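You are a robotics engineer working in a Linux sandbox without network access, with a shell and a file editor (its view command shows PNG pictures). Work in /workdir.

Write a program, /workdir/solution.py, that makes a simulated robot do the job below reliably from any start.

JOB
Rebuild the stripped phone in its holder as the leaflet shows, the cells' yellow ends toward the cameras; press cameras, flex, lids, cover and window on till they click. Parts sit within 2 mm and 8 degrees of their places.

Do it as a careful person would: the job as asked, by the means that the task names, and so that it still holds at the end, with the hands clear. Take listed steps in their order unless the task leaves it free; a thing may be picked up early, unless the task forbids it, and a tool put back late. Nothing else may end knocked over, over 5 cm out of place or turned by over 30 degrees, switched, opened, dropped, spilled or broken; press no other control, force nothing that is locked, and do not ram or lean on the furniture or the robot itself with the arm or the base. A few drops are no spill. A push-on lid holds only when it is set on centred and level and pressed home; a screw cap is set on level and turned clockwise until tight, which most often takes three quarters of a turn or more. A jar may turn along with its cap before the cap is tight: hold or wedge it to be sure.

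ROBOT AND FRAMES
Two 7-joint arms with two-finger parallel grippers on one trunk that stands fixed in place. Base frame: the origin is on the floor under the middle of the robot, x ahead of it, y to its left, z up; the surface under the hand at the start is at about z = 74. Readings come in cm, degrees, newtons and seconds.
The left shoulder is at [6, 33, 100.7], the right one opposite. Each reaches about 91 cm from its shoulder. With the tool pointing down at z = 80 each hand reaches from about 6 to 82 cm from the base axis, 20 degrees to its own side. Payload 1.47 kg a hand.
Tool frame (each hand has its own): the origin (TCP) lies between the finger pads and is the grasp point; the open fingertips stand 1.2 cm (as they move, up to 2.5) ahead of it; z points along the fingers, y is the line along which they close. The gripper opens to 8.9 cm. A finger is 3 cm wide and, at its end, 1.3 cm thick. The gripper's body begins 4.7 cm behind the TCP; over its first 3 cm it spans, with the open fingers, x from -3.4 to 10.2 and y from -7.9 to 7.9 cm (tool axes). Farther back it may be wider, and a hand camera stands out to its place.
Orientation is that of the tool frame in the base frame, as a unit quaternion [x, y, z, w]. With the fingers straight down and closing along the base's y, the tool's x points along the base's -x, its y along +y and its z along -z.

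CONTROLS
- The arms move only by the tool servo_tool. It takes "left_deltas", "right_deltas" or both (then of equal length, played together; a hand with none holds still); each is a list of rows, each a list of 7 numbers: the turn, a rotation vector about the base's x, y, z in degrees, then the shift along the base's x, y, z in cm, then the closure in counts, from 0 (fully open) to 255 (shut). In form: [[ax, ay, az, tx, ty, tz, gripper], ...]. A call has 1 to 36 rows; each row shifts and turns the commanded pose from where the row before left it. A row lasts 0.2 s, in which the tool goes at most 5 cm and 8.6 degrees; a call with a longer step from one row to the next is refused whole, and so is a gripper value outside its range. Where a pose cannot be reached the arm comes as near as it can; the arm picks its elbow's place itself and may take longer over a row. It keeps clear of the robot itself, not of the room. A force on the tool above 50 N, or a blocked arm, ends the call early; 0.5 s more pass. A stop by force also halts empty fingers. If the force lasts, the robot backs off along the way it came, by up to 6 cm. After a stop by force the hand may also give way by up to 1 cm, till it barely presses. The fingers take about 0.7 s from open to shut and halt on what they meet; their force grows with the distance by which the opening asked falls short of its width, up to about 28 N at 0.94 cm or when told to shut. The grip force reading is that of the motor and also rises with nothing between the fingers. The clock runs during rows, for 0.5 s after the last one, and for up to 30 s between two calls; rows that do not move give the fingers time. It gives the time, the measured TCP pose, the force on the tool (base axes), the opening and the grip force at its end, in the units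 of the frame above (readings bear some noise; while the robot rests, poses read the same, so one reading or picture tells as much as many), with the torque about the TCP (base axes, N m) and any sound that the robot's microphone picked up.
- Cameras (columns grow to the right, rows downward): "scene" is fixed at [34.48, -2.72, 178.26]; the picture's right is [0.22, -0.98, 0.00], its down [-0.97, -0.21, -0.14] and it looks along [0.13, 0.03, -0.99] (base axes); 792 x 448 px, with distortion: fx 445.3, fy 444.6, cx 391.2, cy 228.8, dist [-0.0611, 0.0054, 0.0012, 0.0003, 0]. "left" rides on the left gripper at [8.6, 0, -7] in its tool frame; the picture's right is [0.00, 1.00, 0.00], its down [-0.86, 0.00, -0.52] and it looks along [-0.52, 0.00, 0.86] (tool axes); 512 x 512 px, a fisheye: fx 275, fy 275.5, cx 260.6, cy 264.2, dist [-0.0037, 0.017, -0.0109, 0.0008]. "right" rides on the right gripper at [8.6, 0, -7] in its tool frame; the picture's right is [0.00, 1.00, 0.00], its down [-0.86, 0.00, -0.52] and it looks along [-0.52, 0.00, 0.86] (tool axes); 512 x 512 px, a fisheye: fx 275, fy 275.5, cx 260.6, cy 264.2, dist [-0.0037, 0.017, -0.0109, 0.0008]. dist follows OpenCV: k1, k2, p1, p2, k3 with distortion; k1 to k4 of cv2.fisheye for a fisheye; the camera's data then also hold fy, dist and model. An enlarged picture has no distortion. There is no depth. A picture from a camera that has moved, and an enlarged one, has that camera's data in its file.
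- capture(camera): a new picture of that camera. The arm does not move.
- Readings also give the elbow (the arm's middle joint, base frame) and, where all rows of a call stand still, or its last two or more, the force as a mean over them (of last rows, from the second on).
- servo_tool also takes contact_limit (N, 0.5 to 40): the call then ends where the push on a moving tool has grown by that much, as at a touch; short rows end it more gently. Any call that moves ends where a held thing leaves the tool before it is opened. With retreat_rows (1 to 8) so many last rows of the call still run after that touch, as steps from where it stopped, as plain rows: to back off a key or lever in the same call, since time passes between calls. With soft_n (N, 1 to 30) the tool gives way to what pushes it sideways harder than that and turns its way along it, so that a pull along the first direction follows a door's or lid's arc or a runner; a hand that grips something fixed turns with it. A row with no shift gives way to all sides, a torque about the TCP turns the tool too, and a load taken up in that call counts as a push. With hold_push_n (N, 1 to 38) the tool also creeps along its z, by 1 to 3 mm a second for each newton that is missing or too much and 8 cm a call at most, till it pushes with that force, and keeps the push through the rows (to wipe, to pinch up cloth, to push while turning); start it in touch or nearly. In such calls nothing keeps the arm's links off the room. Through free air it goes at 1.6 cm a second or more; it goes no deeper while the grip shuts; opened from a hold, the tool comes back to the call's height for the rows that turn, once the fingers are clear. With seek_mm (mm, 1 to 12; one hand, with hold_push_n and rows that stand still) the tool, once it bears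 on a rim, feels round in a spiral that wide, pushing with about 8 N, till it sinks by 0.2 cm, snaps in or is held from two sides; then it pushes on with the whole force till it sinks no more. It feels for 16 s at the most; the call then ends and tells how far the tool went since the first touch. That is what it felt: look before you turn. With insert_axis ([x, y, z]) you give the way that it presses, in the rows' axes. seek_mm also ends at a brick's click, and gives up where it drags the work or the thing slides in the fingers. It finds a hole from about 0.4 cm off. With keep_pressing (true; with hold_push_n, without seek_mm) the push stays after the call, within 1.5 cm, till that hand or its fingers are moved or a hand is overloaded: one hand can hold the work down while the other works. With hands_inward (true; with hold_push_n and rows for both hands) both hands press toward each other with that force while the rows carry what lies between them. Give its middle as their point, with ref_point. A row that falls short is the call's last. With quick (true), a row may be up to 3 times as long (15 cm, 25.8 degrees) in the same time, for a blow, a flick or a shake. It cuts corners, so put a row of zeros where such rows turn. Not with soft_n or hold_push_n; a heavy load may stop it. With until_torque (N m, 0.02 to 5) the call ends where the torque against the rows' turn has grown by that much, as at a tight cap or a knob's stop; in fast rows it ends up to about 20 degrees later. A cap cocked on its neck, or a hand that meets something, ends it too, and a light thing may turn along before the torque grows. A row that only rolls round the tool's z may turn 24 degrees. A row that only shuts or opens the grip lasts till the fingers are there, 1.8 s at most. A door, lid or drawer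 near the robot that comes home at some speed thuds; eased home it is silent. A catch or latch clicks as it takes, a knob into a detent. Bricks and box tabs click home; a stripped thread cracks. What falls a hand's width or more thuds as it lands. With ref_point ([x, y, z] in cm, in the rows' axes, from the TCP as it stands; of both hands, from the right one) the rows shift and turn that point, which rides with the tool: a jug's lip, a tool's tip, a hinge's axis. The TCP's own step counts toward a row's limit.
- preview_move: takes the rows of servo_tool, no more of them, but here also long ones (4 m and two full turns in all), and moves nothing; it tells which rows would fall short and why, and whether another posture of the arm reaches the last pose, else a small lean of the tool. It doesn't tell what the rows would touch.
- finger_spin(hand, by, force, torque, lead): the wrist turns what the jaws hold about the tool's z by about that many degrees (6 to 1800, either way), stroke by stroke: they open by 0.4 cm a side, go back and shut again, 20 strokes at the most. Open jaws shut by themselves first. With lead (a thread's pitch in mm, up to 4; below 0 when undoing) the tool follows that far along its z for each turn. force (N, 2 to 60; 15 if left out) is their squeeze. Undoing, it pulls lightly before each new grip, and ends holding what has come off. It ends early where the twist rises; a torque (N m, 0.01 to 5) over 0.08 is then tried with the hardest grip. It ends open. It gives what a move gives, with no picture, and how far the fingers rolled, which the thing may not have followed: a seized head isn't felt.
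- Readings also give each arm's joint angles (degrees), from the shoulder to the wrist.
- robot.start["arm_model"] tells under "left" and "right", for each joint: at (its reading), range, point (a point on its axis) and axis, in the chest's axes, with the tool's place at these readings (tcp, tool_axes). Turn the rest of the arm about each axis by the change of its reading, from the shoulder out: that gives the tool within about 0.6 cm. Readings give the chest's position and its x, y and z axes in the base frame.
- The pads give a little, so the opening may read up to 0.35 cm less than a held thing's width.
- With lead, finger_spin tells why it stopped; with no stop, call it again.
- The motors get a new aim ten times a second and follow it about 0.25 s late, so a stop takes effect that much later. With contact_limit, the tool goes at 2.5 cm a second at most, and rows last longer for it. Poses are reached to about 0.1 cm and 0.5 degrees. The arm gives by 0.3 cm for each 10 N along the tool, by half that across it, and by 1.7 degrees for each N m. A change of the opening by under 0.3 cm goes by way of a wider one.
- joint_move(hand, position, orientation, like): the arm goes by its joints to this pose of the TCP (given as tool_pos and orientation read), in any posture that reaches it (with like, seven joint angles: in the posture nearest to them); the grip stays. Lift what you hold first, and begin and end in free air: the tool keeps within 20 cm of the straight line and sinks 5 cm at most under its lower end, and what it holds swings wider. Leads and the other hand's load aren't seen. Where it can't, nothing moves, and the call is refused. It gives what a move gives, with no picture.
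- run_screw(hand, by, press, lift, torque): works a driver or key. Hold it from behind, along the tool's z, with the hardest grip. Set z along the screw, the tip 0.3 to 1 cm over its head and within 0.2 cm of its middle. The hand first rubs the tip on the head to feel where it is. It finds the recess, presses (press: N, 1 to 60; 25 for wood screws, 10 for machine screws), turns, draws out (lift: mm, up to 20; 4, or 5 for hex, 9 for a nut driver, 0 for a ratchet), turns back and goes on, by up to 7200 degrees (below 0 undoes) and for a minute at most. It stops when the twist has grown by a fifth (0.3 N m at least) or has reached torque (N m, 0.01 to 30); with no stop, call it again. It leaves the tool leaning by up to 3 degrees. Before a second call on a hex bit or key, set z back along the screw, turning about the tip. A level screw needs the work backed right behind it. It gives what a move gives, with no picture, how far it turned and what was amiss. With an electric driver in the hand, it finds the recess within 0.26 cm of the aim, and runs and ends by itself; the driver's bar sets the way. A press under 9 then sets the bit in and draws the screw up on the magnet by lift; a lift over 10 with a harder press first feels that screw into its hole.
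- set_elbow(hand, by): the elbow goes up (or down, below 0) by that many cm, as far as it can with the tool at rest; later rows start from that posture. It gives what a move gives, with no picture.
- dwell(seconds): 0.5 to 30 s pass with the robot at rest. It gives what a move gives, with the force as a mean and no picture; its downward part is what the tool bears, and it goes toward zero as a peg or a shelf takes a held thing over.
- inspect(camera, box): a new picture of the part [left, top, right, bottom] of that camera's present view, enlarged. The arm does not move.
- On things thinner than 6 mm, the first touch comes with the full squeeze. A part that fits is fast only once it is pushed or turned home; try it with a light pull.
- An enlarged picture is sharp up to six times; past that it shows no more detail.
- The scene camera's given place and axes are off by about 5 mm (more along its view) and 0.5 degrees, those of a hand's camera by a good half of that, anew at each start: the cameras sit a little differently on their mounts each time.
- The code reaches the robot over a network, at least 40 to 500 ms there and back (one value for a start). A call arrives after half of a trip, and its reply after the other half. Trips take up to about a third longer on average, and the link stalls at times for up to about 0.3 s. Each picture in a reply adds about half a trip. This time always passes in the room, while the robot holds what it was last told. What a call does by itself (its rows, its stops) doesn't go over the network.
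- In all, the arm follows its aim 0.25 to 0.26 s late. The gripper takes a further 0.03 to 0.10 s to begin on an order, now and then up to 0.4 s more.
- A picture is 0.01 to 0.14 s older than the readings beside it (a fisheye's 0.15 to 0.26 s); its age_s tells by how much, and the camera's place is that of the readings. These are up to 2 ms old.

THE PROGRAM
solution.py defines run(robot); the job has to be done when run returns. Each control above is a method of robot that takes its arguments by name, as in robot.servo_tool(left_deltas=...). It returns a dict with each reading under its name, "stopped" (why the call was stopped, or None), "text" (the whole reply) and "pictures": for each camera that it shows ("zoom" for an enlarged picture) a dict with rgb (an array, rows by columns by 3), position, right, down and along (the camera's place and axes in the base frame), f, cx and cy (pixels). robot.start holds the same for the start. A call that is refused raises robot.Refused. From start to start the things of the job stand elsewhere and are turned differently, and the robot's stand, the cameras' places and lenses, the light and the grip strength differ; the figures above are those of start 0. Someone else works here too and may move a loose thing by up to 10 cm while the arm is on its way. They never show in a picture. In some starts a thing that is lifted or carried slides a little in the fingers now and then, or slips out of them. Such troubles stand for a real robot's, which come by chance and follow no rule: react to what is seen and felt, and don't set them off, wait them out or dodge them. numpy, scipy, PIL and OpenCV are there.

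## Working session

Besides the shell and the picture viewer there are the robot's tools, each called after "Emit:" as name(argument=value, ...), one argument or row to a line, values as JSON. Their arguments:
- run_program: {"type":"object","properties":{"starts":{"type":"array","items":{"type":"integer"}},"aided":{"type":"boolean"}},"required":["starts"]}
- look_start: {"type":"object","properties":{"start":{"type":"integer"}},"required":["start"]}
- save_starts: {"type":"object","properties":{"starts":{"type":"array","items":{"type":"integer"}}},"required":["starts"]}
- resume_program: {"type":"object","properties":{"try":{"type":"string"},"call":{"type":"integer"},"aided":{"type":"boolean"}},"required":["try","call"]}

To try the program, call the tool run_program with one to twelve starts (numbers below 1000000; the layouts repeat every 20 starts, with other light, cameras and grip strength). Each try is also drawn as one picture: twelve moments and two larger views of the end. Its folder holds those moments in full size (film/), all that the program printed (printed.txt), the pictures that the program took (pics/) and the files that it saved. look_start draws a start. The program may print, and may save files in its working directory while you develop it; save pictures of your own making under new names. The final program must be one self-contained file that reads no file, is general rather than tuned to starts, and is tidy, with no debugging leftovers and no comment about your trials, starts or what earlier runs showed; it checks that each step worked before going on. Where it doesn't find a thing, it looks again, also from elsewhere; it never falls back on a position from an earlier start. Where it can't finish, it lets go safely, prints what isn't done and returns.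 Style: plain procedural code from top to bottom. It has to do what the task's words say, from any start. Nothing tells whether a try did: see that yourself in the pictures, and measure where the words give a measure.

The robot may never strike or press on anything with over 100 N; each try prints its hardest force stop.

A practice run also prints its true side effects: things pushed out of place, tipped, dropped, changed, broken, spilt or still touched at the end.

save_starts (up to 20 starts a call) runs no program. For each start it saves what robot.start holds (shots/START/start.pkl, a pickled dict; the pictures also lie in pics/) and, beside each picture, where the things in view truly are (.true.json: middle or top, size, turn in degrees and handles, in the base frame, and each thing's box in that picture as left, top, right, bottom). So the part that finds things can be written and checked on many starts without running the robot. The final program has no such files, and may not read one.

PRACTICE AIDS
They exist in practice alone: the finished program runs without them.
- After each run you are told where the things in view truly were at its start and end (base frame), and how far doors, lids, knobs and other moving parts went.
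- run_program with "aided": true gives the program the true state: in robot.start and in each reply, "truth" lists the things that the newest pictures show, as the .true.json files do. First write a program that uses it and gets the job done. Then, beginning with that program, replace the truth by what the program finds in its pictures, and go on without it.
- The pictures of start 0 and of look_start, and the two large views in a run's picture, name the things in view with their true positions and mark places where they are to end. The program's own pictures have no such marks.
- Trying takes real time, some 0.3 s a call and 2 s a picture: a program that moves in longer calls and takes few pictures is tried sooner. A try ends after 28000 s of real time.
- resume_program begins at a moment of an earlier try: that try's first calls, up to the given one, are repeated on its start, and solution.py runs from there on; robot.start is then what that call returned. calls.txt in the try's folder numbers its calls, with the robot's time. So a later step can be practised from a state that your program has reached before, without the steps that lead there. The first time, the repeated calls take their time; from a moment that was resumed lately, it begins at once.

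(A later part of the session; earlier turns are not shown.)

```bash
cd /workdir && cat src/c_geometry.py src/d_fit.py
```

```text
# ---------------------------------------------------------------------------------------------
# Geometry
# ---------------------------------------------------------------------------------------------

def turn(vector):
    """The rotation matrix of a rotation vector in degrees."""
    return Rotation.from_rotvec(np.asarray(vector, float), degrees=True).as_matrix()


def turn_of(matrix):
    return Rotation.from_matrix(matrix[:3, :3]).as_rotvec(degrees=True)


def pose_at(place, yaw=0.0, axes=None):
    pose = np.eye(4)
    pose[:3, :3] = turn(UP * yaw) if axes is None else axes
    pose[:3, 3] = place
    return pose


def shifted(pose, by):
    return pose_at(pose[:3, 3] + by, axes=pose[:3, :3])


def inverse(pose):
    return np.linalg.inv(pose)


def apply(pose, points):
    return np.asarray(points, float) @ pose[:3, :3].T + pose[:3, 3]


def yaw_of(pose):
    return np.degrees(np.arctan2(pose[1, 0] - pose[0, 1], pose[0, 0] + pose[1, 1]))


def tilt_of(pose):
    return np.degrees(np.arccos(np.clip(pose[2, 2], -1, 1)))


def wrap(angle, period=360.0):
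    return (angle + period / 2) % period - period / 2


def unit(vectors):
    return vectors / (np.linalg.norm(vectors, axis=-1, keepdims=True) + 1e-12)


def outline(length, width, radius, step):
    """Points round a rectangle with rounded corners, each with its outward normal."""
    for k in range(4):
        out = turn(UP * 90 * k)[:, 0]
        along = np.cross(UP, out)
        reach, run = (length / 2, width / 2 - radius) if k % 2 == 0 else (width / 2, length / 2 - radius)
        count = int(round(2 * run / step))
        for i in range(count):
            yield out * reach + along * run * ((2 * i + 1) / count - 1), out
        count = int(round(radius * np.pi / 2 / step))
        for i in range(count):
            normal = turn(UP * 90 * (i + 0.5) / count) @ out
            yield out * (reach - radius) + along * run + normal * radius, normal


def depth_in(block, points):
    """How far each point lies inside the block's outline; below zero outside it."""
    x, y, length, width, radius = block[:5]
    over = np.abs(np.asarray(points)[..., :2] - (x, y)) - (length / 2 - radius, width / 2 - radius)
    return radius - np.linalg.norm(np.maximum(over, 0), axis=-1) - np.minimum(over.max(-1), 0)


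def edges_of(blocks, step):
    """Samples of a shape's edges, as an array [sample, field, xyz]. The fields: the point, its
    tangent, its outward normal, a face that must look toward the camera for the edge to show, one
    that must look away, and the change of colour outward where that is known."""
    rows = []
    for index, (x, y, length, width, radius, foot, top, colour) in enumerate(blocks):
        middle = np.array([x, y, 0.0])
        for point, out in outline(length, width, radius, min(step, max(length, width) / 3)):
            point, along = point + middle, np.cross(UP, out)
            under = [b for b in blocks[:index] if depth_in(b, point + 0.02 * out) > 0]
            change = NONE
            if foot == top and not under:
                continue
            if foot == top and colour and {colour, under[-1][7]} & {"black", "glass", "green", "blue"}:
                change = unit(np.subtract(COLOURS[under[-1][7]][0], COLOURS[colour][0]))
            rows.append([point + UP * top, along, out, UP, NONE, change])
            if top - foot > 0.2:
                rows.append([point + UP * foot, along, out, out, NONE, NONE])
        if top - foot > 0.2 and radius == 0:
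            for sx, sy in ((1, 1), (1, -1), (-1, 1), (-1, -1)):
                a, b = np.array([sx, 0.0, 0.0]), np.array([0.0, sy, 0.0])
                corner = middle + a * length / 2 + b * width / 2
                for z in np.arange(foot + step / 2, top, step):
                    rows.append([corner + UP * z, UP, b, a, b, NONE])
                    rows.append([corner + UP * z, UP, a, b, a, NONE])
    return np.array(rows)


def wall_edges(pocket):
    """Where the dark walls of an empty pocket meet its bright floor, seen from any side."""
    x, y, length, width = pocket
    darker = -unit(np.ones(3))
    rows = []
    for point, out in outline(length, width, 0, 0.2):
        along = np.cross(UP, out)
        if abs(point @ along) > abs(along @ (length, width, 0)) / 2 - 0.15:
            continue
        point = point + (x, y, 0)
        lead = UP * WALL_LEAD - out * (WALL_TOP - WALL_UPRIGHT)
        rows.append([point, along, out, -out, NONE, darker])
        rows.append([point + UP * WALL_UPRIGHT, along, out, lead, -out, darker])
        rows.append([point + UP * WALL_TOP + out * WALL_LEAD, along, out, UP, lead, darker])
    return np.array(rows)


def moved_edges(edges, pose):
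    edges = edges.copy()
    edges[:, :5] = edges[:, :5] @ pose[:3, :3].T
    edges[:, 0] += pose[:3, 3]
    return edges


def solids_of(blocks, pose, grow=0.0):
    """The blocks that have a height, as boxes: each a pose and half sizes."""
    return [(pose @ pose_at((x, y, (foot + top) / 2)),
             np.array([length - 0.6 * radius, width - 0.6 * radius, top - foot]) / 2 + grow)
            for x, y, length, width, radius, foot, top, _ in blocks if top > foot]


def passage(solid, points, rays):
    """Where the ray from each point enters the box and where it leaves, in lengths of the ray."""
    pose, half = solid
    start, rays = (points - pose[:3, 3]) @ pose[:3, :3], rays @ pose[:3, :3] + 1e-9
    low, high = (-half - start) / rays, (half - start) / rays
    return np.minimum(low, high).max(-1), np.maximum(low, high).min(-1)


def hidden(points, eye, solids):
    """Which of the points lie behind one of the boxes as seen from the eye."""
    behind = np.zeros(len(points), bool)
    for solid in solids:
        enter, leave = passage(solid, points, eye - points)
        behind |= np.maximum(enter, 0) < leave
    return behind


def top_under(points, solids, table):
    """The height of the highest box, or else of the table, at all the points together."""
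    points = points * (1, 1, 0)
    middle = points.mean(0)
    spread_, top = np.linalg.norm(points - middle, axis=1).max(), table
    for pose, half in solids:
        if np.linalg.norm(pose[:2, 3] - middle[:2]) < spread_ + np.linalg.norm(half):
            enter, leave = passage((pose, half), points, UP)
            top = leave[enter < leave].max(initial=top)
    return top


def grid(xs, ys):
    return np.array([(x, y, 0.0) for x in xs for y in ys])


def spots_of(blocks, size):
    """Points well inside the patches of a shape's upper side, and the colour of each."""
    points, colours = [], []
    for index, block in enumerate(blocks):
        x, y, length, width, _, _, top, colour = block
        share = np.linspace(-0.5, 0.5, 25)
        grid = np.array([(x + a * length, y + b * width, top) for a in share for b in share])
        over = [other for k, other in enumerate(blocks) if (other[6], k) > (top, index)]
        room = np.min([depth_in(block, grid)] + [-depth_in(other, grid) for other in over], axis=0)
        grid = grid[room >= min(0.75 * room.max(), size / 12)]
        if colour in (None, "ring") or room.max() < (0.045 if index else 0):
            continue
        chosen = [grid[0]]
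        while len(chosen) < 20:
            gaps = np.linalg.norm(grid[:, None] - chosen, axis=2).min(1)
            if gaps.max() < size / 10:
                break
            chosen.append(grid[gaps.argmax()])
        points += chosen
        colours += [list(COLOURS).index(colour)] * len(chosen)
    return np.array(points), np.array(colours)


def model_of(blocks, body):
    """What the search needs of a shape, sampled as finely as suits the upright body."""
    size = min(np.sqrt(body[2] * body[3]), 5.0)
    points, colours = spots_of(blocks, size)
    return dict(blocks=blocks, size=size, radius=np.hypot(*blocks[0][2:4]) / 2,
                height=max(b[6] for b in blocks), edges=edges_of(blocks, min(size / 10, 0.3)),
                spots=points, colours=colours)


def wheel_edges(thickness, diameter):
    """The edges of a disc that stands on its rim."""
    face = edges_of([(0, 0, diameter, diameter, diameter / 2, -thickness / 2, thickness / 2, None)], 0.11)
    rows = [[out * diameter / 2 + UP * z, UP, out, turn(UP * way) @ out, turn(-UP * way) @ out, NONE]
            for out in turn(np.arange(0, 360, 20)[:, None] * UP)[:, 0] for way in (10, -10) for z in (-0.15, -0.05, 0.05, 0.15)]
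    edges = np.concatenate([face, moved_edges(face, pose_at(NONE, axes=turn((180, 0, 0)))), rows])
    return moved_edges(edges, pose_at(UP * diameter / 2, axes=turn((0, 90, 0))))


def period_of(name):
    return SYMMETRY.get(name, 180)


def turned_shape(blocks, axes):
    """The solid blocks of a shape as they stand once it is turned onto another face."""
    solid = [block for block in blocks if block[6] > block[5]]
    middles = np.array([(x, y, (foot + top) / 2) for x, y, _, _, _, foot, top, _ in solid]) @ axes.T
    sizes = np.abs(np.array([(length, width, top - foot) for _, _, length, width, _, foot, top, _ in solid]) @ axes.T)
    middles -= (*middles[0, :2], (middles - sizes / 2)[:, 2].min())
    return [(x, y, length, width, block[4] * round(abs(axes[2, 2])), z - height / 2, z + height / 2, block[7])
            for block, (x, y, z), (length, width, height) in zip(solid, middles.round(3), sizes.round(3))]


def fallen_shapes(part):
    """The shapes of a part as it may lie after a fall, by their names."""
    shapes = {part + " upside down": turned_shape(SHAPES[part], turn((180, 0, 0))) + UNDERSIDES.get(part, [])}
    for yaw, face in ((0, "end"), (90, "side"))[period_of(part) <= 90:]:
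        shapes[f"{part} on its {face}"] = turned_shape(SHAPES[part], turn((0, -90, 0)) @ turn(UP * yaw))
    return {name: blocks for name, blocks in shapes.items() if blocks[0][6] < 2.5}


FALLEN = {part: fallen_shapes(part) for part, _ in SEATS.values()}
SHAPES.update(shape for shapes in FALLEN.values() for shape in shapes.items())
PART_OF = {name: part for part, shapes in FALLEN.items() for name in (part, *shapes)}
MODELS = {name: model_of(blocks, SHAPES[PART_OF.get(name, name)][0]) for name, blocks in SHAPES.items()}
MODELS["motor on its side"]["edges"] = wheel_edges(*SHAPES["motor on its side"][0][2:4])
WALLS = {seat: wall_edges(pocket) for seat, pocket in POCKETS.items()}
FLOOR_EDGES = edges_of(SHAPES["holder"][3:], 0.15)
HOLDER_EDGES = np.concatenate([edges_of(SHAPES["holder"][:3], 0.5), FLOOR_EDGES])
MODELS["holder"]["edges"] = np.concatenate([MODELS["holder"]["edges"], *WALLS.values()])


# ---------------------------------------------------------------------------------------------
# Measuring a pose in a picture
# ---------------------------------------------------------------------------------------------
# A view is a dict: rgb (balanced on the table's colour), the camera's pose, f, the centre, the
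# hand's pose, and boxes round its fingers.

FINE = np.array([0.15, 0.1, 0.06, 0.04, 0.03])      # how far to look for an edge, round by round


def project(view, points):
    """The pixels of the points, and how many pixels a cm is there."""
    local = (np.asarray(points, float) - view["pose"][:3, 3]) @ view["pose"][:3, :3]
    scale = view["f"] / np.maximum(local[..., 2], 1e-3)
    return local[..., :2] * scale[..., None] + view["centre"], scale


def in_picture(view, pixels, margin=2):
    return ((pixels > margin) & (pixels < np.array(view["rgb"].shape[1::-1]) - 1 - margin)).all(-1)


def sample(image, pixels):
    pixels = pixels.astype(np.float32)
    return cv2.remap(image, pixels[..., 0], pixels[..., 1], cv2.INTER_LINEAR, borderMode=cv2.BORDER_REPLICATE)


def visible_edges(view, edges, pose, blocks, solids):
    """Those of a thing's edge samples that the view shows when the thing is at the pose."""
    placed = moved_edges(edges, pose)
    eye = view["pose"][:3, 3]
    sight = unit(eye - placed[:, 0])
    shown = ((placed[:, 3] * sight).sum(1) > 0.03) & ((placed[:, 4] * sight).sum(1) <= 0)
    shown &= in_picture(view, project(view, placed[:, 0])[0], 4)
    shown[shown] = ~hidden(placed[shown, 0], eye, solids_of(blocks, pose, -0.02) + view["fingers"] + list(solids))
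    return edges[shown]


def find_edges(view, placed, reach):
    """Look across each edge sample, up to reach cm, for the picture's edge. Gives the pixels
    found, the directions looked along and the strength of what was found."""
    pixels, scale = project(view, placed[:, 0])
    along = unit(project(view, placed[:, 0] + 0.01 * placed[:, 1])[0] - pixels)
    across = along[:, ::-1] * (1, -1)
    across *= np.sign(((project(view, placed[:, 0] + 0.01 * placed[:, 2])[0] - pixels) * across).sum(1))[:, None]
    span = max(reach * np.median(scale), 2.0)
    step = max(0.5, span / 14)
    offsets = np.arange(-int(span / step) - 2, int(span / step) + 3) * step
    line = pixels[:, None] + offsets[:, None] * across[:, None]
    side = along[:, None] * np.clip(0.02 * np.median(scale), 0.6, 2.0)
    profile = sum(sample(view["rgb"], line + k * side) for k in (-1, 0, 1)) / 3
    slope = ndimage.gaussian_filter1d(profile, max(0.8, 0.8 / step), axis=1, order=1, mode="nearest") / step
    known = np.abs(placed[:, 5]).sum(1) > 0
    strength = np.where(known[:, None], (slope * placed[:, None, 5]).sum(2), np.linalg.norm(slope, axis=2))
    peak = (strength[:, 1:-1] >= strength[:, :-2]) & (strength[:, 1:-1] > strength[:, 2:])
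    merit = peak * np.sqrt(np.maximum(strength[:, 1:-1], 0)) * np.exp(-0.7 * (offsets[1:-1] / span) ** 2)
    best, row = merit.argmax(1) + 1, np.arange(len(placed))
    a, b, c = strength[row, best - 1], strength[row, best], strength[row, best + 1]
    offset = offsets[best] + step * np.clip((a - c) / (2 * (a - 2 * b + c) - 1e-9), -0.5, 0.5)
    return pixels + offset[:, None] * across, across, np.where(merit.max(1) > 0, b * max(step, 1.0), 0)


def pull_of(view, shown, pose, edge, reach, faint):
    """What a view's edges ask of the pose, as normal equations, and how well each sample agrees."""
    found, across, strength = edge
    points = apply(pose, shown[:, 0])
    pixels, scale = project(view, points)
    miss = ((found - pixels) * across).sum(1) / scale
    back = -((pixels - view["centre"]) * across).sum(1) / view["f"]
    pull = np.c_[across, back] @ view["pose"][:3, :3].T
    slopes = np.c_[pull, np.radians(np.cross(points - pose[:3, 3], pull))]
    trust, spread = strength ** 2 / (strength ** 2 + faint ** 2), np.maximum(reach / 3, 0.4 / scale)
    weight = trust / (1 + (miss / spread) ** 2) * 20 / len(shown) / np.maximum(spread / 2, 0.01) ** 2
    agreement = trust * np.exp(-0.5 * (miss / np.maximum(0.025, 0.8 / scale)) ** 2)
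    return slopes.T * weight @ slopes, slopes.T @ (weight * miss), agreement.mean()


def fit(views, edges, blocks, pose, doubt, reaches, solids=(), prior=None, faint=3.0):
    """Move the pose till the edges lie on those of the views. doubt is how far it may be from the
    prior: three lengths and three angles, in the base's axes. An edge as weak as faint counts
    half. Gives the pose and the share of the visible edges that the views bear out."""
    prior, stiff, share = pose if prior is None else prior, 1 / np.square(doubt), 0.0
    for reach in reaches:
        shown = [(view, visible_edges(view, edges, pose, blocks, solids)) for view in views]
        shown = [(view, own, find_edges(view, moved_edges(own, pose), reach)) for view, own in shown if len(own) >= 8]
        if not shown:
            return pose, 0.0
        for _ in range(3):
            matrices, vectors, shares = zip(*(pull_of(view, own, pose, edge, reach, faint) for view, own, edge in shown))
            off = np.r_[prior[:3, 3] - pose[:3, 3], turn_of(prior @ inverse(pose))]
            change = np.linalg.solve(sum(matrices) + np.diag(stiff), sum(vectors) + stiff * off)
            pose, share = pose_at(pose[:3, 3] + change[:3], axes=turn(change[3:]) @ pose[:3, :3]), np.mean(shares)
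    return pose, share


def fit_among(views, edges, blocks, pose, doubt, solids, shifts):
    """Fit where other edges run close by: from each of the shifts, and keep the best."""
    fits = [fit(views, edges, blocks, shifted(pose, shift), doubt, FINE[1:4], solids, pose, faint=10.0) for shift in shifts]
    return fit(views, edges, blocks, max(fits, key=lambda found: found[1])[0], doubt, FINE[2:], solids, pose)
```

```bash
cd /workdir && cat src/e_search.py src/f_arm.py
```

```text
# ---------------------------------------------------------------------------------------------
# Finding a thing in a picture
# ---------------------------------------------------------------------------------------------

DIRECTIONS = 8          # of edges, over half a turn
GLOSSY = ("glass", "lens", "gold")


def colour_table():
    """How well each of 32 x 32 x 32 colours goes with each named colour."""
    def opponent(rgb):
        light = np.mean(rgb, axis=-1) + 40.0
        red, green, blue = np.moveaxis(np.asarray(rgb, float), -1, 0)
        return np.stack([np.log(light) / 0.16, (red - green) / light / 0.085, ((red + green) / 2 - blue) / light / 0.11], -1)

    cube = opponent(np.moveaxis(np.mgrid[4:256:8, 4:256:8, 4:256:8], 0, -1).reshape(-1, 3))
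    table = []
    for name, shades in COLOURS.items():
        line = opponent(np.concatenate([np.linspace(a, b, 12) for a, b in zip(shades, shades[1:])]))
        usual = np.linspace(1.25, 0.5 if name in GLOSSY else 1.0, len(line)).clip(0, 1)
        table.append(np.max([w / (1 + np.square(cube - shade).sum(1) / 3) ** 2 for w, shade in zip(usual, line)], axis=0))
    return np.round(255 * np.array(table)).astype(np.uint8)


LIKENESS = colour_table()


def colour_index(rgb):
    level = np.clip(rgb, 0, 255).astype(np.int32) >> 3
    return (level[..., 0] << 10) + (level[..., 1] << 5) + level[..., 2]


def on_plane(view, pixels, z):
    """Where the rays through the pixels meet the level z."""
    flat = (np.asarray(pixels, float) - view["centre"]) / view["f"]
    rays = np.concatenate([flat, np.ones_like(flat[..., :1])], -1) @ view["pose"][:3, :3].T
    eye = view["pose"][:3, 3]
    return eye + rays * (z - eye[2]) / np.minimum(rays[..., 2:], -0.2)


def plan_of(view, z, low, high):
    """A rectangle of the level z as seen from straight above: its edges and its colours."""
    middle = np.r_[(low + high) / 2, z]
    scale = project(view, middle)[1]
    pitch = 0.05 if scale > 10 else 0.1
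    size = np.maximum(((high - low) / pitch).astype(int), 8)
    corners = np.array([(0, 0), (1, 0), (1, 1), (0, 1)]) * size
    pixels = project(view, np.c_[low + corners * pitch, np.full(4, z)])[0]
    warp = cv2.getPerspectiveTransform(pixels.astype(np.float32), corners[:, ::-1].astype(np.float32))
    shape = (int(size[1]), int(size[0]))
    soft = cv2.GaussianBlur(view["rgb"], (0, 0), max(0.35 * pitch * scale, 0.3))
    rgb = cv2.warpPerspective(soft, warp, shape, borderMode=cv2.BORDER_REPLICATE)
    seen = cv2.warpPerspective(np.ones(soft.shape[:2], np.uint8), warp, shape, flags=cv2.INTER_NEAREST)
    dx, dy = (cv2.Sobel(rgb, cv2.CV_32F, a, 1 - a, scale=1 / 8) for a in (0, 1))
    xx, yy, xy = (np.einsum("ijk,ijk->ij", a, b) for a, b in ((dx, dx), (dy, dy), (dx, dy)))
    power = (xx + yy) * np.float32(max(1.0, 1 / (pitch * scale)) ** 2)
    heading = (cv2.phase(xx - yy, 2 * xy) * np.float32(256 / (2 * np.pi))).astype(np.uint8)
    return dict(view=view, corner=np.r_[low, z], middle=middle, pitch=pitch, seen=seen, heading=heading,
                strong=(255 * power / (power + 120)).astype(np.uint8) * seen, colour=colour_index(rgb), layers={})


def plan_round(view, middle, half):
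    return plan_of(view, middle[2], middle[:2] - half, middle[:2] + half)


def busy_plans(view, z, low, high):
    """A plan for each patch within the bounds that shows more than bare table."""
    soft = cv2.GaussianBlur(view["rgb"], (0, 0), 1.0)
    rough = cv2.morphologyEx(soft, cv2.MORPH_GRADIENT, np.ones((3, 3), np.uint8)).max(2) > 16
    _, labels = cv2.connectedComponents(cv2.dilate(rough.astype(np.uint8), np.ones((7, 7), np.uint8)))
    for index, window in enumerate(ndimage.find_objects(labels)):
        pixels = np.argwhere(labels[window] == index + 1)[::5, ::-1] + (window[1].start, window[0].start)
        places = on_plane(view, pixels, z)[:, :2]
        places = places[((places > low) & (places < high)).all(1)]
        if len(places) > 20:
            yield plan_of(view, z, places.min(0) - 0.4, places.max(0) + 0.4)


def layer_of(plan, factor, index):
    """One direction of edges, or one colour, on a coarser grid; each cell holds the best near it."""
    if (factor, index) not in plan["layers"]:
        if index < DIRECTIONS:
            suits = np.maximum(np.cos(2 * np.pi * (np.arange(256) / 256 - index / DIRECTIONS)), 0) ** 2
            layer = cv2.multiply(plan["strong"], cv2.LUT(plan["heading"], (255 * suits).astype(np.uint8)), scale=1 / 255)
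        else:
            layer = LIKENESS[index - DIRECTIONS].take(plan["colour"]) * plan["seen"]
        wide = 1 + (factor * 3 // 4 if index < DIRECTIONS else factor // 2) * 2
        layer = cv2.dilate(cv2.blur(layer, (1 + factor // 8 * 2,) * 2), np.ones((wide, wide), np.uint8))
        plan["layers"][factor, index] = cv2.blur(layer, (factor + 1, factor + 1))[::factor, ::factor].copy()
    return plan["layers"][factor, index]


def guesses(name, tilts, step):
    """Orientations to try for a thing."""
    period = period_of(name)
    yaws = np.linspace(0, period, int(np.ceil(period / step)), endpoint=False)
    leans = [(tilt * np.cos(a), tilt * np.sin(a), 0) for tilt in tilts
             for a in np.linspace(0, 2 * np.pi, 1 + int(2.2 * np.sqrt(tilt)), endpoint=False)]
    return (turn(leans)[:, None] @ turn(yaws[:, None] * UP)).reshape(-1, 3, 3)


def templates(model, axes, sight, pitch, margin, shape):
    """For each orientation, the cells of the maps where the thing's edges and colours would show
    when its top's middle is at a given cell. Gives the cells' offsets and a sparse weighting."""
    edges, top = model["edges"], UP * model["height"]

    def flatten(points):
        points = np.einsum("tij,mj->tmi", axes, points)
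        return (points - sight * points[..., 2:] / sight[2])[..., :2]

    tangents = flatten(edges[:, 1])
    direction = np.round((np.arctan2(tangents[..., 1], tangents[..., 0]) / np.pi + 0.5) * DIRECTIONS) % DIRECTIONS
    facing = np.einsum("tij,i->tj", axes, sight)
    shown = (facing @ edges[:, 3].T > 0.2) & (facing @ edges[:, 4].T <= 0)
    _, colours, counts = np.unique(model["colours"], return_inverse=True, return_counts=True)
    by_colour = 1 / counts[colours] / len(counts)
    cells = np.round(flatten(np.r_[edges[:, 0], model["spots"]] - top) / pitch).clip(-margin, margin)
    layer = np.c_[direction, np.tile(colours + DIRECTIONS, (len(axes), 1))]
    offsets = ((layer * shape[1] + cells[..., 0]) * shape[2] + cells[..., 1]).astype(int)
    weights = np.c_[shown / (shown.sum(1, keepdims=True) + 1e-9), np.tile(by_colour, (len(axes), 1))]
    weights *= facing[:, 2:] > 0.3
    rows = 2 * np.arange(len(axes))[:, None] + (np.arange(offsets.shape[1]) >= len(edges))
    used, columns = np.unique(offsets, return_inverse=True)
    return used, sparse.csr_matrix((weights.ravel().astype(np.float32), (rows.ravel(), columns.ravel())))


def rough_poses(plan, name, tilts=(0,), count=3, allowed=None):
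    """The best few matches of a thing's model in the plan, each with its merit."""
    model = MODELS[name]
    factor = 2 ** int(np.clip(np.log2(model["size"] / 9 / plan["pitch"]), 1, 4))
    pitch = plan["pitch"] * factor
    margin = int(model["radius"] * 1.6 / pitch) + 2
    near = np.ones((int(2 * model["radius"] / pitch) | 1,) * 2, np.uint8)
    colours = [layer_of(plan, factor, DIRECTIONS + c) for c in np.unique(model["colours"])]
    likely = np.all([cv2.dilate(layer, near) > 60 for layer in colours], axis=0)
    if not likely.any() or np.hypot(*likely.shape) * pitch < 1.5 * model["radius"]:
        return []
    maps = np.array([layer_of(plan, factor, k) for k in range(DIRECTIONS)] + colours)
    cells = np.argwhere(likely & (cv2.blur(maps[:DIRECTIONS].max(0), near.shape) > 25))
    if allowed is not None:
        cells = cells[allowed(plan["corner"][:2] + cells * pitch)]
    if not len(cells):
        return []
    maps = np.pad(maps, ((0, 0), (margin, margin), (margin, margin))) / np.float32(255)
    axes = guesses(name, tilts, min(12.0, np.degrees(1.4 * pitch / model["radius"])))
    sight = unit(plan["view"]["pose"][:3, 3] - plan["middle"])
    used, weighting = templates(model, axes, sight, pitch, margin, maps.shape)
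    starts = (cells[:, 0] + margin) * maps.shape[2] + cells[:, 1] + margin
    merit, which = [], []
    for chunk in np.array_split(starts, 1 + len(starts) * len(used) // 300000):
        sums = weighting @ maps.ravel()[used[:, None] + chunk]
        both = sums[0::2] * sums[1::2]
        merit.append(both.max(0))
        which.append(both.argmax(0))
    merit, which = np.concatenate(merit), np.concatenate(which)
    found = []
    while len(found) < count and merit.max() > 0.2:
        best = merit.argmax()
        top = plan["corner"] + np.r_[cells[best] * pitch, 0]
        found.append((merit[best], pose_at(top - axes[which[best]][:, 2] * model["height"], axes=axes[which[best]])))
        merit[np.linalg.norm(cells - cells[best], axis=1) * pitch < 0.3 * model["size"]] = 0
    return found


def colour_match(view, model, pose, solids=()):
    """How well the picture's colours go with the thing's, from 0 to 1."""
    points = apply(pose, model["spots"])
    pixels = project(view, points)[0]
    solids = solids_of(model["blocks"], pose, -0.02) + view["fingers"] + list(solids)
    shown = in_picture(view, pixels) & ~hidden(points, view["pose"][:3, 3], solids)
    like = LIKENESS[model["colours"], colour_index(sample(view["rgb"], pixels[None])[0])] / 255
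    each = [like[shown & (model["colours"] == c)].mean() for c in np.unique(model["colours"][shown])]
    return np.prod(each) ** (1 / len(each)) if each else 0.0


# ---------------------------------------------------------------------------------------------
# The arms
# ---------------------------------------------------------------------------------------------
# A hand's pose is its tool's, turned so that z points up and the camera sits at -x. The fingers
# close along y.

FLIP = np.diag([-1.0, 1.0, -1.0, 1.0])
CAMERA = FLIP @ pose_at((8.6, 0, -7), axes=turn((0, -31.16, 0)) @ turn((0, 0, 90)))
SHOULDER = np.array([6.0, 33.0, 100.7])
UPPER_ARM, FOREARM, WRIST_OUT, WRIST_UP = 29.77, 35.12, 7.6, 24.7
ELBOW_OFFSETS = (10.16, 22.91)      # the second and fourth joints' zeros against straight links
OPENING, FINGER_WIDTH, FINGER_THICKNESS = 8.89, 3.0, 1.3


def tip_drop(width):
    """How far the fingertips stand below the hand's origin: they swing on links."""
    return np.sqrt(5.5 ** 2 - (width / 2 - 0.9) ** 2) - 3.0


def finger_solids(pose, width):
    """Boxes round the fingers, as far as they hide things from the hand's camera."""
    blocks = [(0, side * (width / 2 + thick / 2 + 0.03), 3.1, thick, 0, rise - tip_drop(width), 3.0, None)
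              for side in (-1, 1) for thick, rise in ((0.9, 0.05), (1.4, 1.5), (3.0, 3.5))]
    return solids_of(blocks, pose)


def tool_pose(reply, name):
    axes = Rotation.from_quat(reply[name + "_orientation"]).as_matrix()
    return pose_at(reply[name + "_tool_pos"], axes=axes) @ FLIP


def new_hand(start, name):
    return dict(name=name, side=1 if name == "left" else -1, aim=tool_pose(start, name), asked=OPENING,
                reading=start, lens=start["pictures"][name], mount=CAMERA, gain=np.ones(3, np.float32))


def angle_about(axis, start, end):
    return np.degrees(np.arctan2(axis @ np.cross(start, end), start @ end))


def posture(hand, pose):
    """The joint angles that bring the hand to the pose with the elbow straight up from the line
    between shoulder and wrist. None where the pose is out of reach."""
    side, back = hand["side"], pose[:3, 2]
    forearm = flange = apply(pose, UP * WRIST_UP) - SHOULDER * (1, side, 1)
    for _ in range(1 if back[2] > 0.999 else 4):
        offset = unit(forearm - back * (forearm @ back))
        x, y, z = flange - WRIST_OUT * offset
        heading, out, span = np.arctan2(y, x), np.hypot(x, y), np.linalg.norm((x, y, z))
        if out < 14 or span > UPPER_ARM + FOREARM - 0.8:
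            return None
        lift = np.arctan2(out, z) - np.arccos((UPPER_ARM ** 2 + span ** 2 - FOREARM ** 2) / (2 * UPPER_ARM * span))
        bend = np.pi - np.arccos((UPPER_ARM ** 2 + FOREARM ** 2 - span ** 2) / (2 * UPPER_ARM * FOREARM))
        second, fourth = np.degrees(lift) - ELBOW_OFFSETS[0], np.degrees(bend) + ELBOW_OFFSETS[1]
        pitch = np.radians(second + fourth)
        forearm = np.array([np.sin(pitch) * np.cos(heading), np.sin(pitch) * np.sin(heading), np.cos(pitch)])
    fifth = angle_about(forearm, np.array([-np.sin(heading), np.cos(heading), 0]), np.cross(back, offset))
    seventh = angle_about(back, -offset, pose[:3, 0])
    return np.array([-side * np.degrees(heading), second, 0, fourth, -side * fifth, np.degrees(np.arccos(-back @ forearm)), side * seventh])


def elbow_clear(job, hand, joints):
    """Whether the elbow keeps off the wall on the right at all of these joint angles."""
    first, second = np.radians(np.transpose(joints)[:2])
    y = hand["side"] * (SHOULDER[1] - UPPER_ARM * np.sin(second + np.radians(ELBOW_OFFSETS[0])) * np.sin(first))
    return np.min(y) > job["holder"][1, 3] - 35.3


def within_reach(job, hand, pose):
    """Whether the arm gets there without a wrung wrist, and without the elbow, the hand or the
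    camera standing out toward the wall on the right or the leaflet behind the work."""
    joints = posture(hand, pose)
    if joints is None or abs(joints[6]) > 160 + tilt_of(pose) / 6 or not elbow_clear(job, hand, joints):
        return False
    if tilt_of(pose) > 15 and joints[3] > 168:
        return False
    camera, place = apply(pose, CAMERA[:3, 3]) - job["holder"][:3, 3], (pose - job["holder"])[:3, 3]
    return camera[0] < max(21, place[0] + 3) and min(camera[1], place[1] - 3) > -40


def touched(reply):
    return "row's line" in str(reply["stopped"])


def width_of(hand):
    return hand["reading"][hand["name"] + "_width"]


def arrived(job, hand, reply, goal):
    """Count the clicks, less the pops that undo them, and note where the hand is now aimed: after
    a touch, on the line it followed."""
    heard = str(reply.get("heard"))
    job["clicks"] += heard.count("snap") + heard.count("click") - heard.count("pop")
    read = tool_pose(reply, hand["name"])
    if touched(reply):
        way = unit((goal - hand["aim"])[:3, 3])
        goal = shifted(goal, way * (way @ (read - goal)[:3, 3]))
    elif reply["stopped"]:
        goal = read
    hand.update(reading=reply, aim=goal)
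    return reply


def move(job, hand, goal=None, width=None, step=3.0, rest=1, wait=0, **options):
    """Go straight to the goal and ask the fingers for the width; wait and rest are the rows that
    stand still before and after."""
    goal = hand["aim"] if goal is None else goal
    before = 255 * (1 - hand["asked"] / OPENING)
    hand["asked"] = hand["asked"] if width is None else float(np.clip(width, 0, OPENING))
    closure = 255 * (1 - hand["asked"] / OPENING)
    change = np.r_[turn_of(goal @ inverse(hand["aim"])), goal[:3, 3] - hand["aim"][:3, 3]]
    count = int(np.clip(np.ceil(max(np.linalg.norm(change[:3]) / 6, np.linalg.norm(change[3:]) / step)), 1, 36 - rest - wait))
    still = [0.0] * 6
    rows = [[*still, before]] * wait + [[*(change / count).tolist(), closure]] * count + [[*still, closure]] * rest
    reply = job["robot"].servo_tool(**{hand["name"] + "_deltas": rows}, **options)
    return arrived(job, hand, reply, goal)


def swing(job, hand, goal):
    """Go to the goal by the joints. Gives why the hand did not get there, if it did not."""
    try:
        reply = job["robot"].joint_move(
            hand=hand["name"], position=goal[:3, 3].tolist(), like=posture(hand, goal).tolist(),
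            orientation=Rotation.from_matrix((goal @ FLIP)[:3, :3]).as_quat().tolist())
    except job["robot"].Refused as refusal:
        return str(refusal)
    return arrived(job, hand, reply, goal)["stopped"]


def at_height(pose, z):
    return shifted(pose, UP * (z - pose[2, 3]))


def travel_height(job):
    """The height of the hand at which what it holds clears the phone."""
    return job["holder"][2, 3] + 5.0


def upright(pose):
    return pose_at(pose[:3, 3], yaw_of(pose))


def leaning(pose, lean):
    """The pose leaning about the line along which the fingers close; above zero, away from the camera."""
    return pose @ pose_at(NONE, axes=turn((0, lean, 0)))


def stages(start, end):
    """Poses on the straight way to the end, some 20 degrees apart."""
    vector = turn_of(end @ inverse(start))
    shares = np.linspace(0, 1, 2 + int(np.linalg.norm(vector) / 24))[1:]
    return [pose_at((start + share * (end - start))[:3, 3], axes=turn(share * vector) @ start[:3, :3]) for share in shares]


def lean_to(job, hand, goal):
    """Change the hand's lean stage by stage, so that the elbow stays in its place. Gives why it
    stopped, if it did."""
    for pose in stages(hand["aim"], goal):
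        stopped = posture(hand, pose) is not None and swing(job, hand, pose)
        if stopped:
            return stopped


def rise(job, hand, width=None):
    """Lift the hand to the travel height, and there stand it up if it leans far."""
    stopped = None
    if hand["aim"][2, 3] < travel_height(job) - 1.0 or width is not None:
        stopped = move(job, hand, at_height(hand["aim"], max(travel_height(job), hand["aim"][2, 3])), width, rest=0)["stopped"]
    return lean_to(job, hand, upright(hand["aim"])) if tilt_of(hand["aim"]) > 15 else stopped


def park(job, hand):
    """Lift the hand and put it aside, out of the other's way."""
    if job["busy"] is hand:
        job["busy"] = None
        rise(job, hand)
        swing(job, hand, inner_pose(job, hand, shifted(hand["aim"], UP * 3)))
    swing(job, hand, pose_at((32, 58, 104), 180) if hand["side"] > 0 else pose_at((45, -34, 104), -90))


def inner_pose(job, hand, pose):
    """The nearest pose in the open middle of the table, with the arm half stretched and the wrist
    turned about the same."""
    middle, shoulder = job["holder"][:2, 3], SHOULDER[:2] * (1, hand["side"])
    out = np.clip(pose[:2, 3], middle + (-50, -26), middle + (10, 28)) - shoulder
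    place = shoulder + unit(out) * np.clip(np.linalg.norm(out), 40, 64)
    inner = pose_at(np.r_[place, pose[2, 3]], yaw_of(pose))
    there, here = posture(hand, inner), posture(hand, pose)
    roll = here[6] if here is not None and abs(here[6]) > 110 else there[6]
    return inner @ pose_at(NONE, hand["side"] * wrap(roll - there[6]))


def travel(job, hand, goal):
    """Bring the hand through free air to the goal: by way of the middle of the table where the
    wrist has far to turn or the elbow would swing out. Gives why it stopped, if it did."""
    if tilt_of(goal) > 15:
        return travel(job, hand, upright(goal)) or lean_to(job, hand, goal)
    if job["busy"] not in (None, hand):
        park(job, job["busy"])
    job["busy"] = hand
    stopped = rise(job, hand)
    if stopped:
        return stopped
    legs, here, there = [goal], posture(hand, hand["aim"]), posture(hand, goal)
    if here is None or abs(here[6] - there[6]) > 45 or not elbow_clear(job, hand, np.linspace(here, there, 9)):
        legs = [inner_pose(job, hand, hand["aim"]), inner_pose(job, hand, goal), goal]
    for leg in legs:
        near = np.linalg.norm(leg[:3, 3] - goal[:3, 3]) < 1 or np.linalg.norm(leg[:3, 3] - hand["aim"][:3, 3]) < 1
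        if leg is goal or not near:
            stopped = swing(job, hand, leg)
            if stopped:
                return stopped


def picture_of(job, hand, box):
    """An enlarged view from the hand's camera."""
    picture = job["robot"].inspect(camera=hand["name"], box=[int(v) for v in box])["pictures"]["zoom"]
    axes = Rotation.from_matrix(np.transpose([picture[k] for k in ("right", "down", "along")])).as_matrix()
    told, read = pose_at(picture["position"], axes=axes) @ inverse(CAMERA), tool_pose(hand["reading"], hand["name"])
    pose = pose_at((told + read)[:3, 3] / 2, axes=turn(turn_of(told @ inverse(read)) / 2) @ read[:3, :3])
    return dict(rgb=picture["rgb"] * hand["gain"], pose=pose @ hand["mount"], f=picture["f"], hand=pose,
                centre=np.array([picture["cx"], picture["cy"]]), fingers=finger_solids(pose, width_of(hand)))


def look_at(job, hand, middle, radius):
    """An enlarged view of what lies within the radius of a point."""
    lens, size = hand["lens"], hand["lens"]["rgb"].shape[0]
    x, y, z = apply(inverse(hand["aim"] @ hand["mount"]), middle)
    off = np.hypot(x, y) + 1e-6
    pixel = np.array([lens["cx"], lens["cy"]]) + lens["f"] * np.arctan2(off, z) * np.array([x, y]) / off
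    half = int(np.clip(lens["f"] * np.arctan2(radius, np.hypot(off, z)), 42, 150))
    corner = np.clip(pixel - half, 0, size - 2 * half).astype(int)
    return picture_of(job, hand, (*corner, *(corner + 2 * half)))
```

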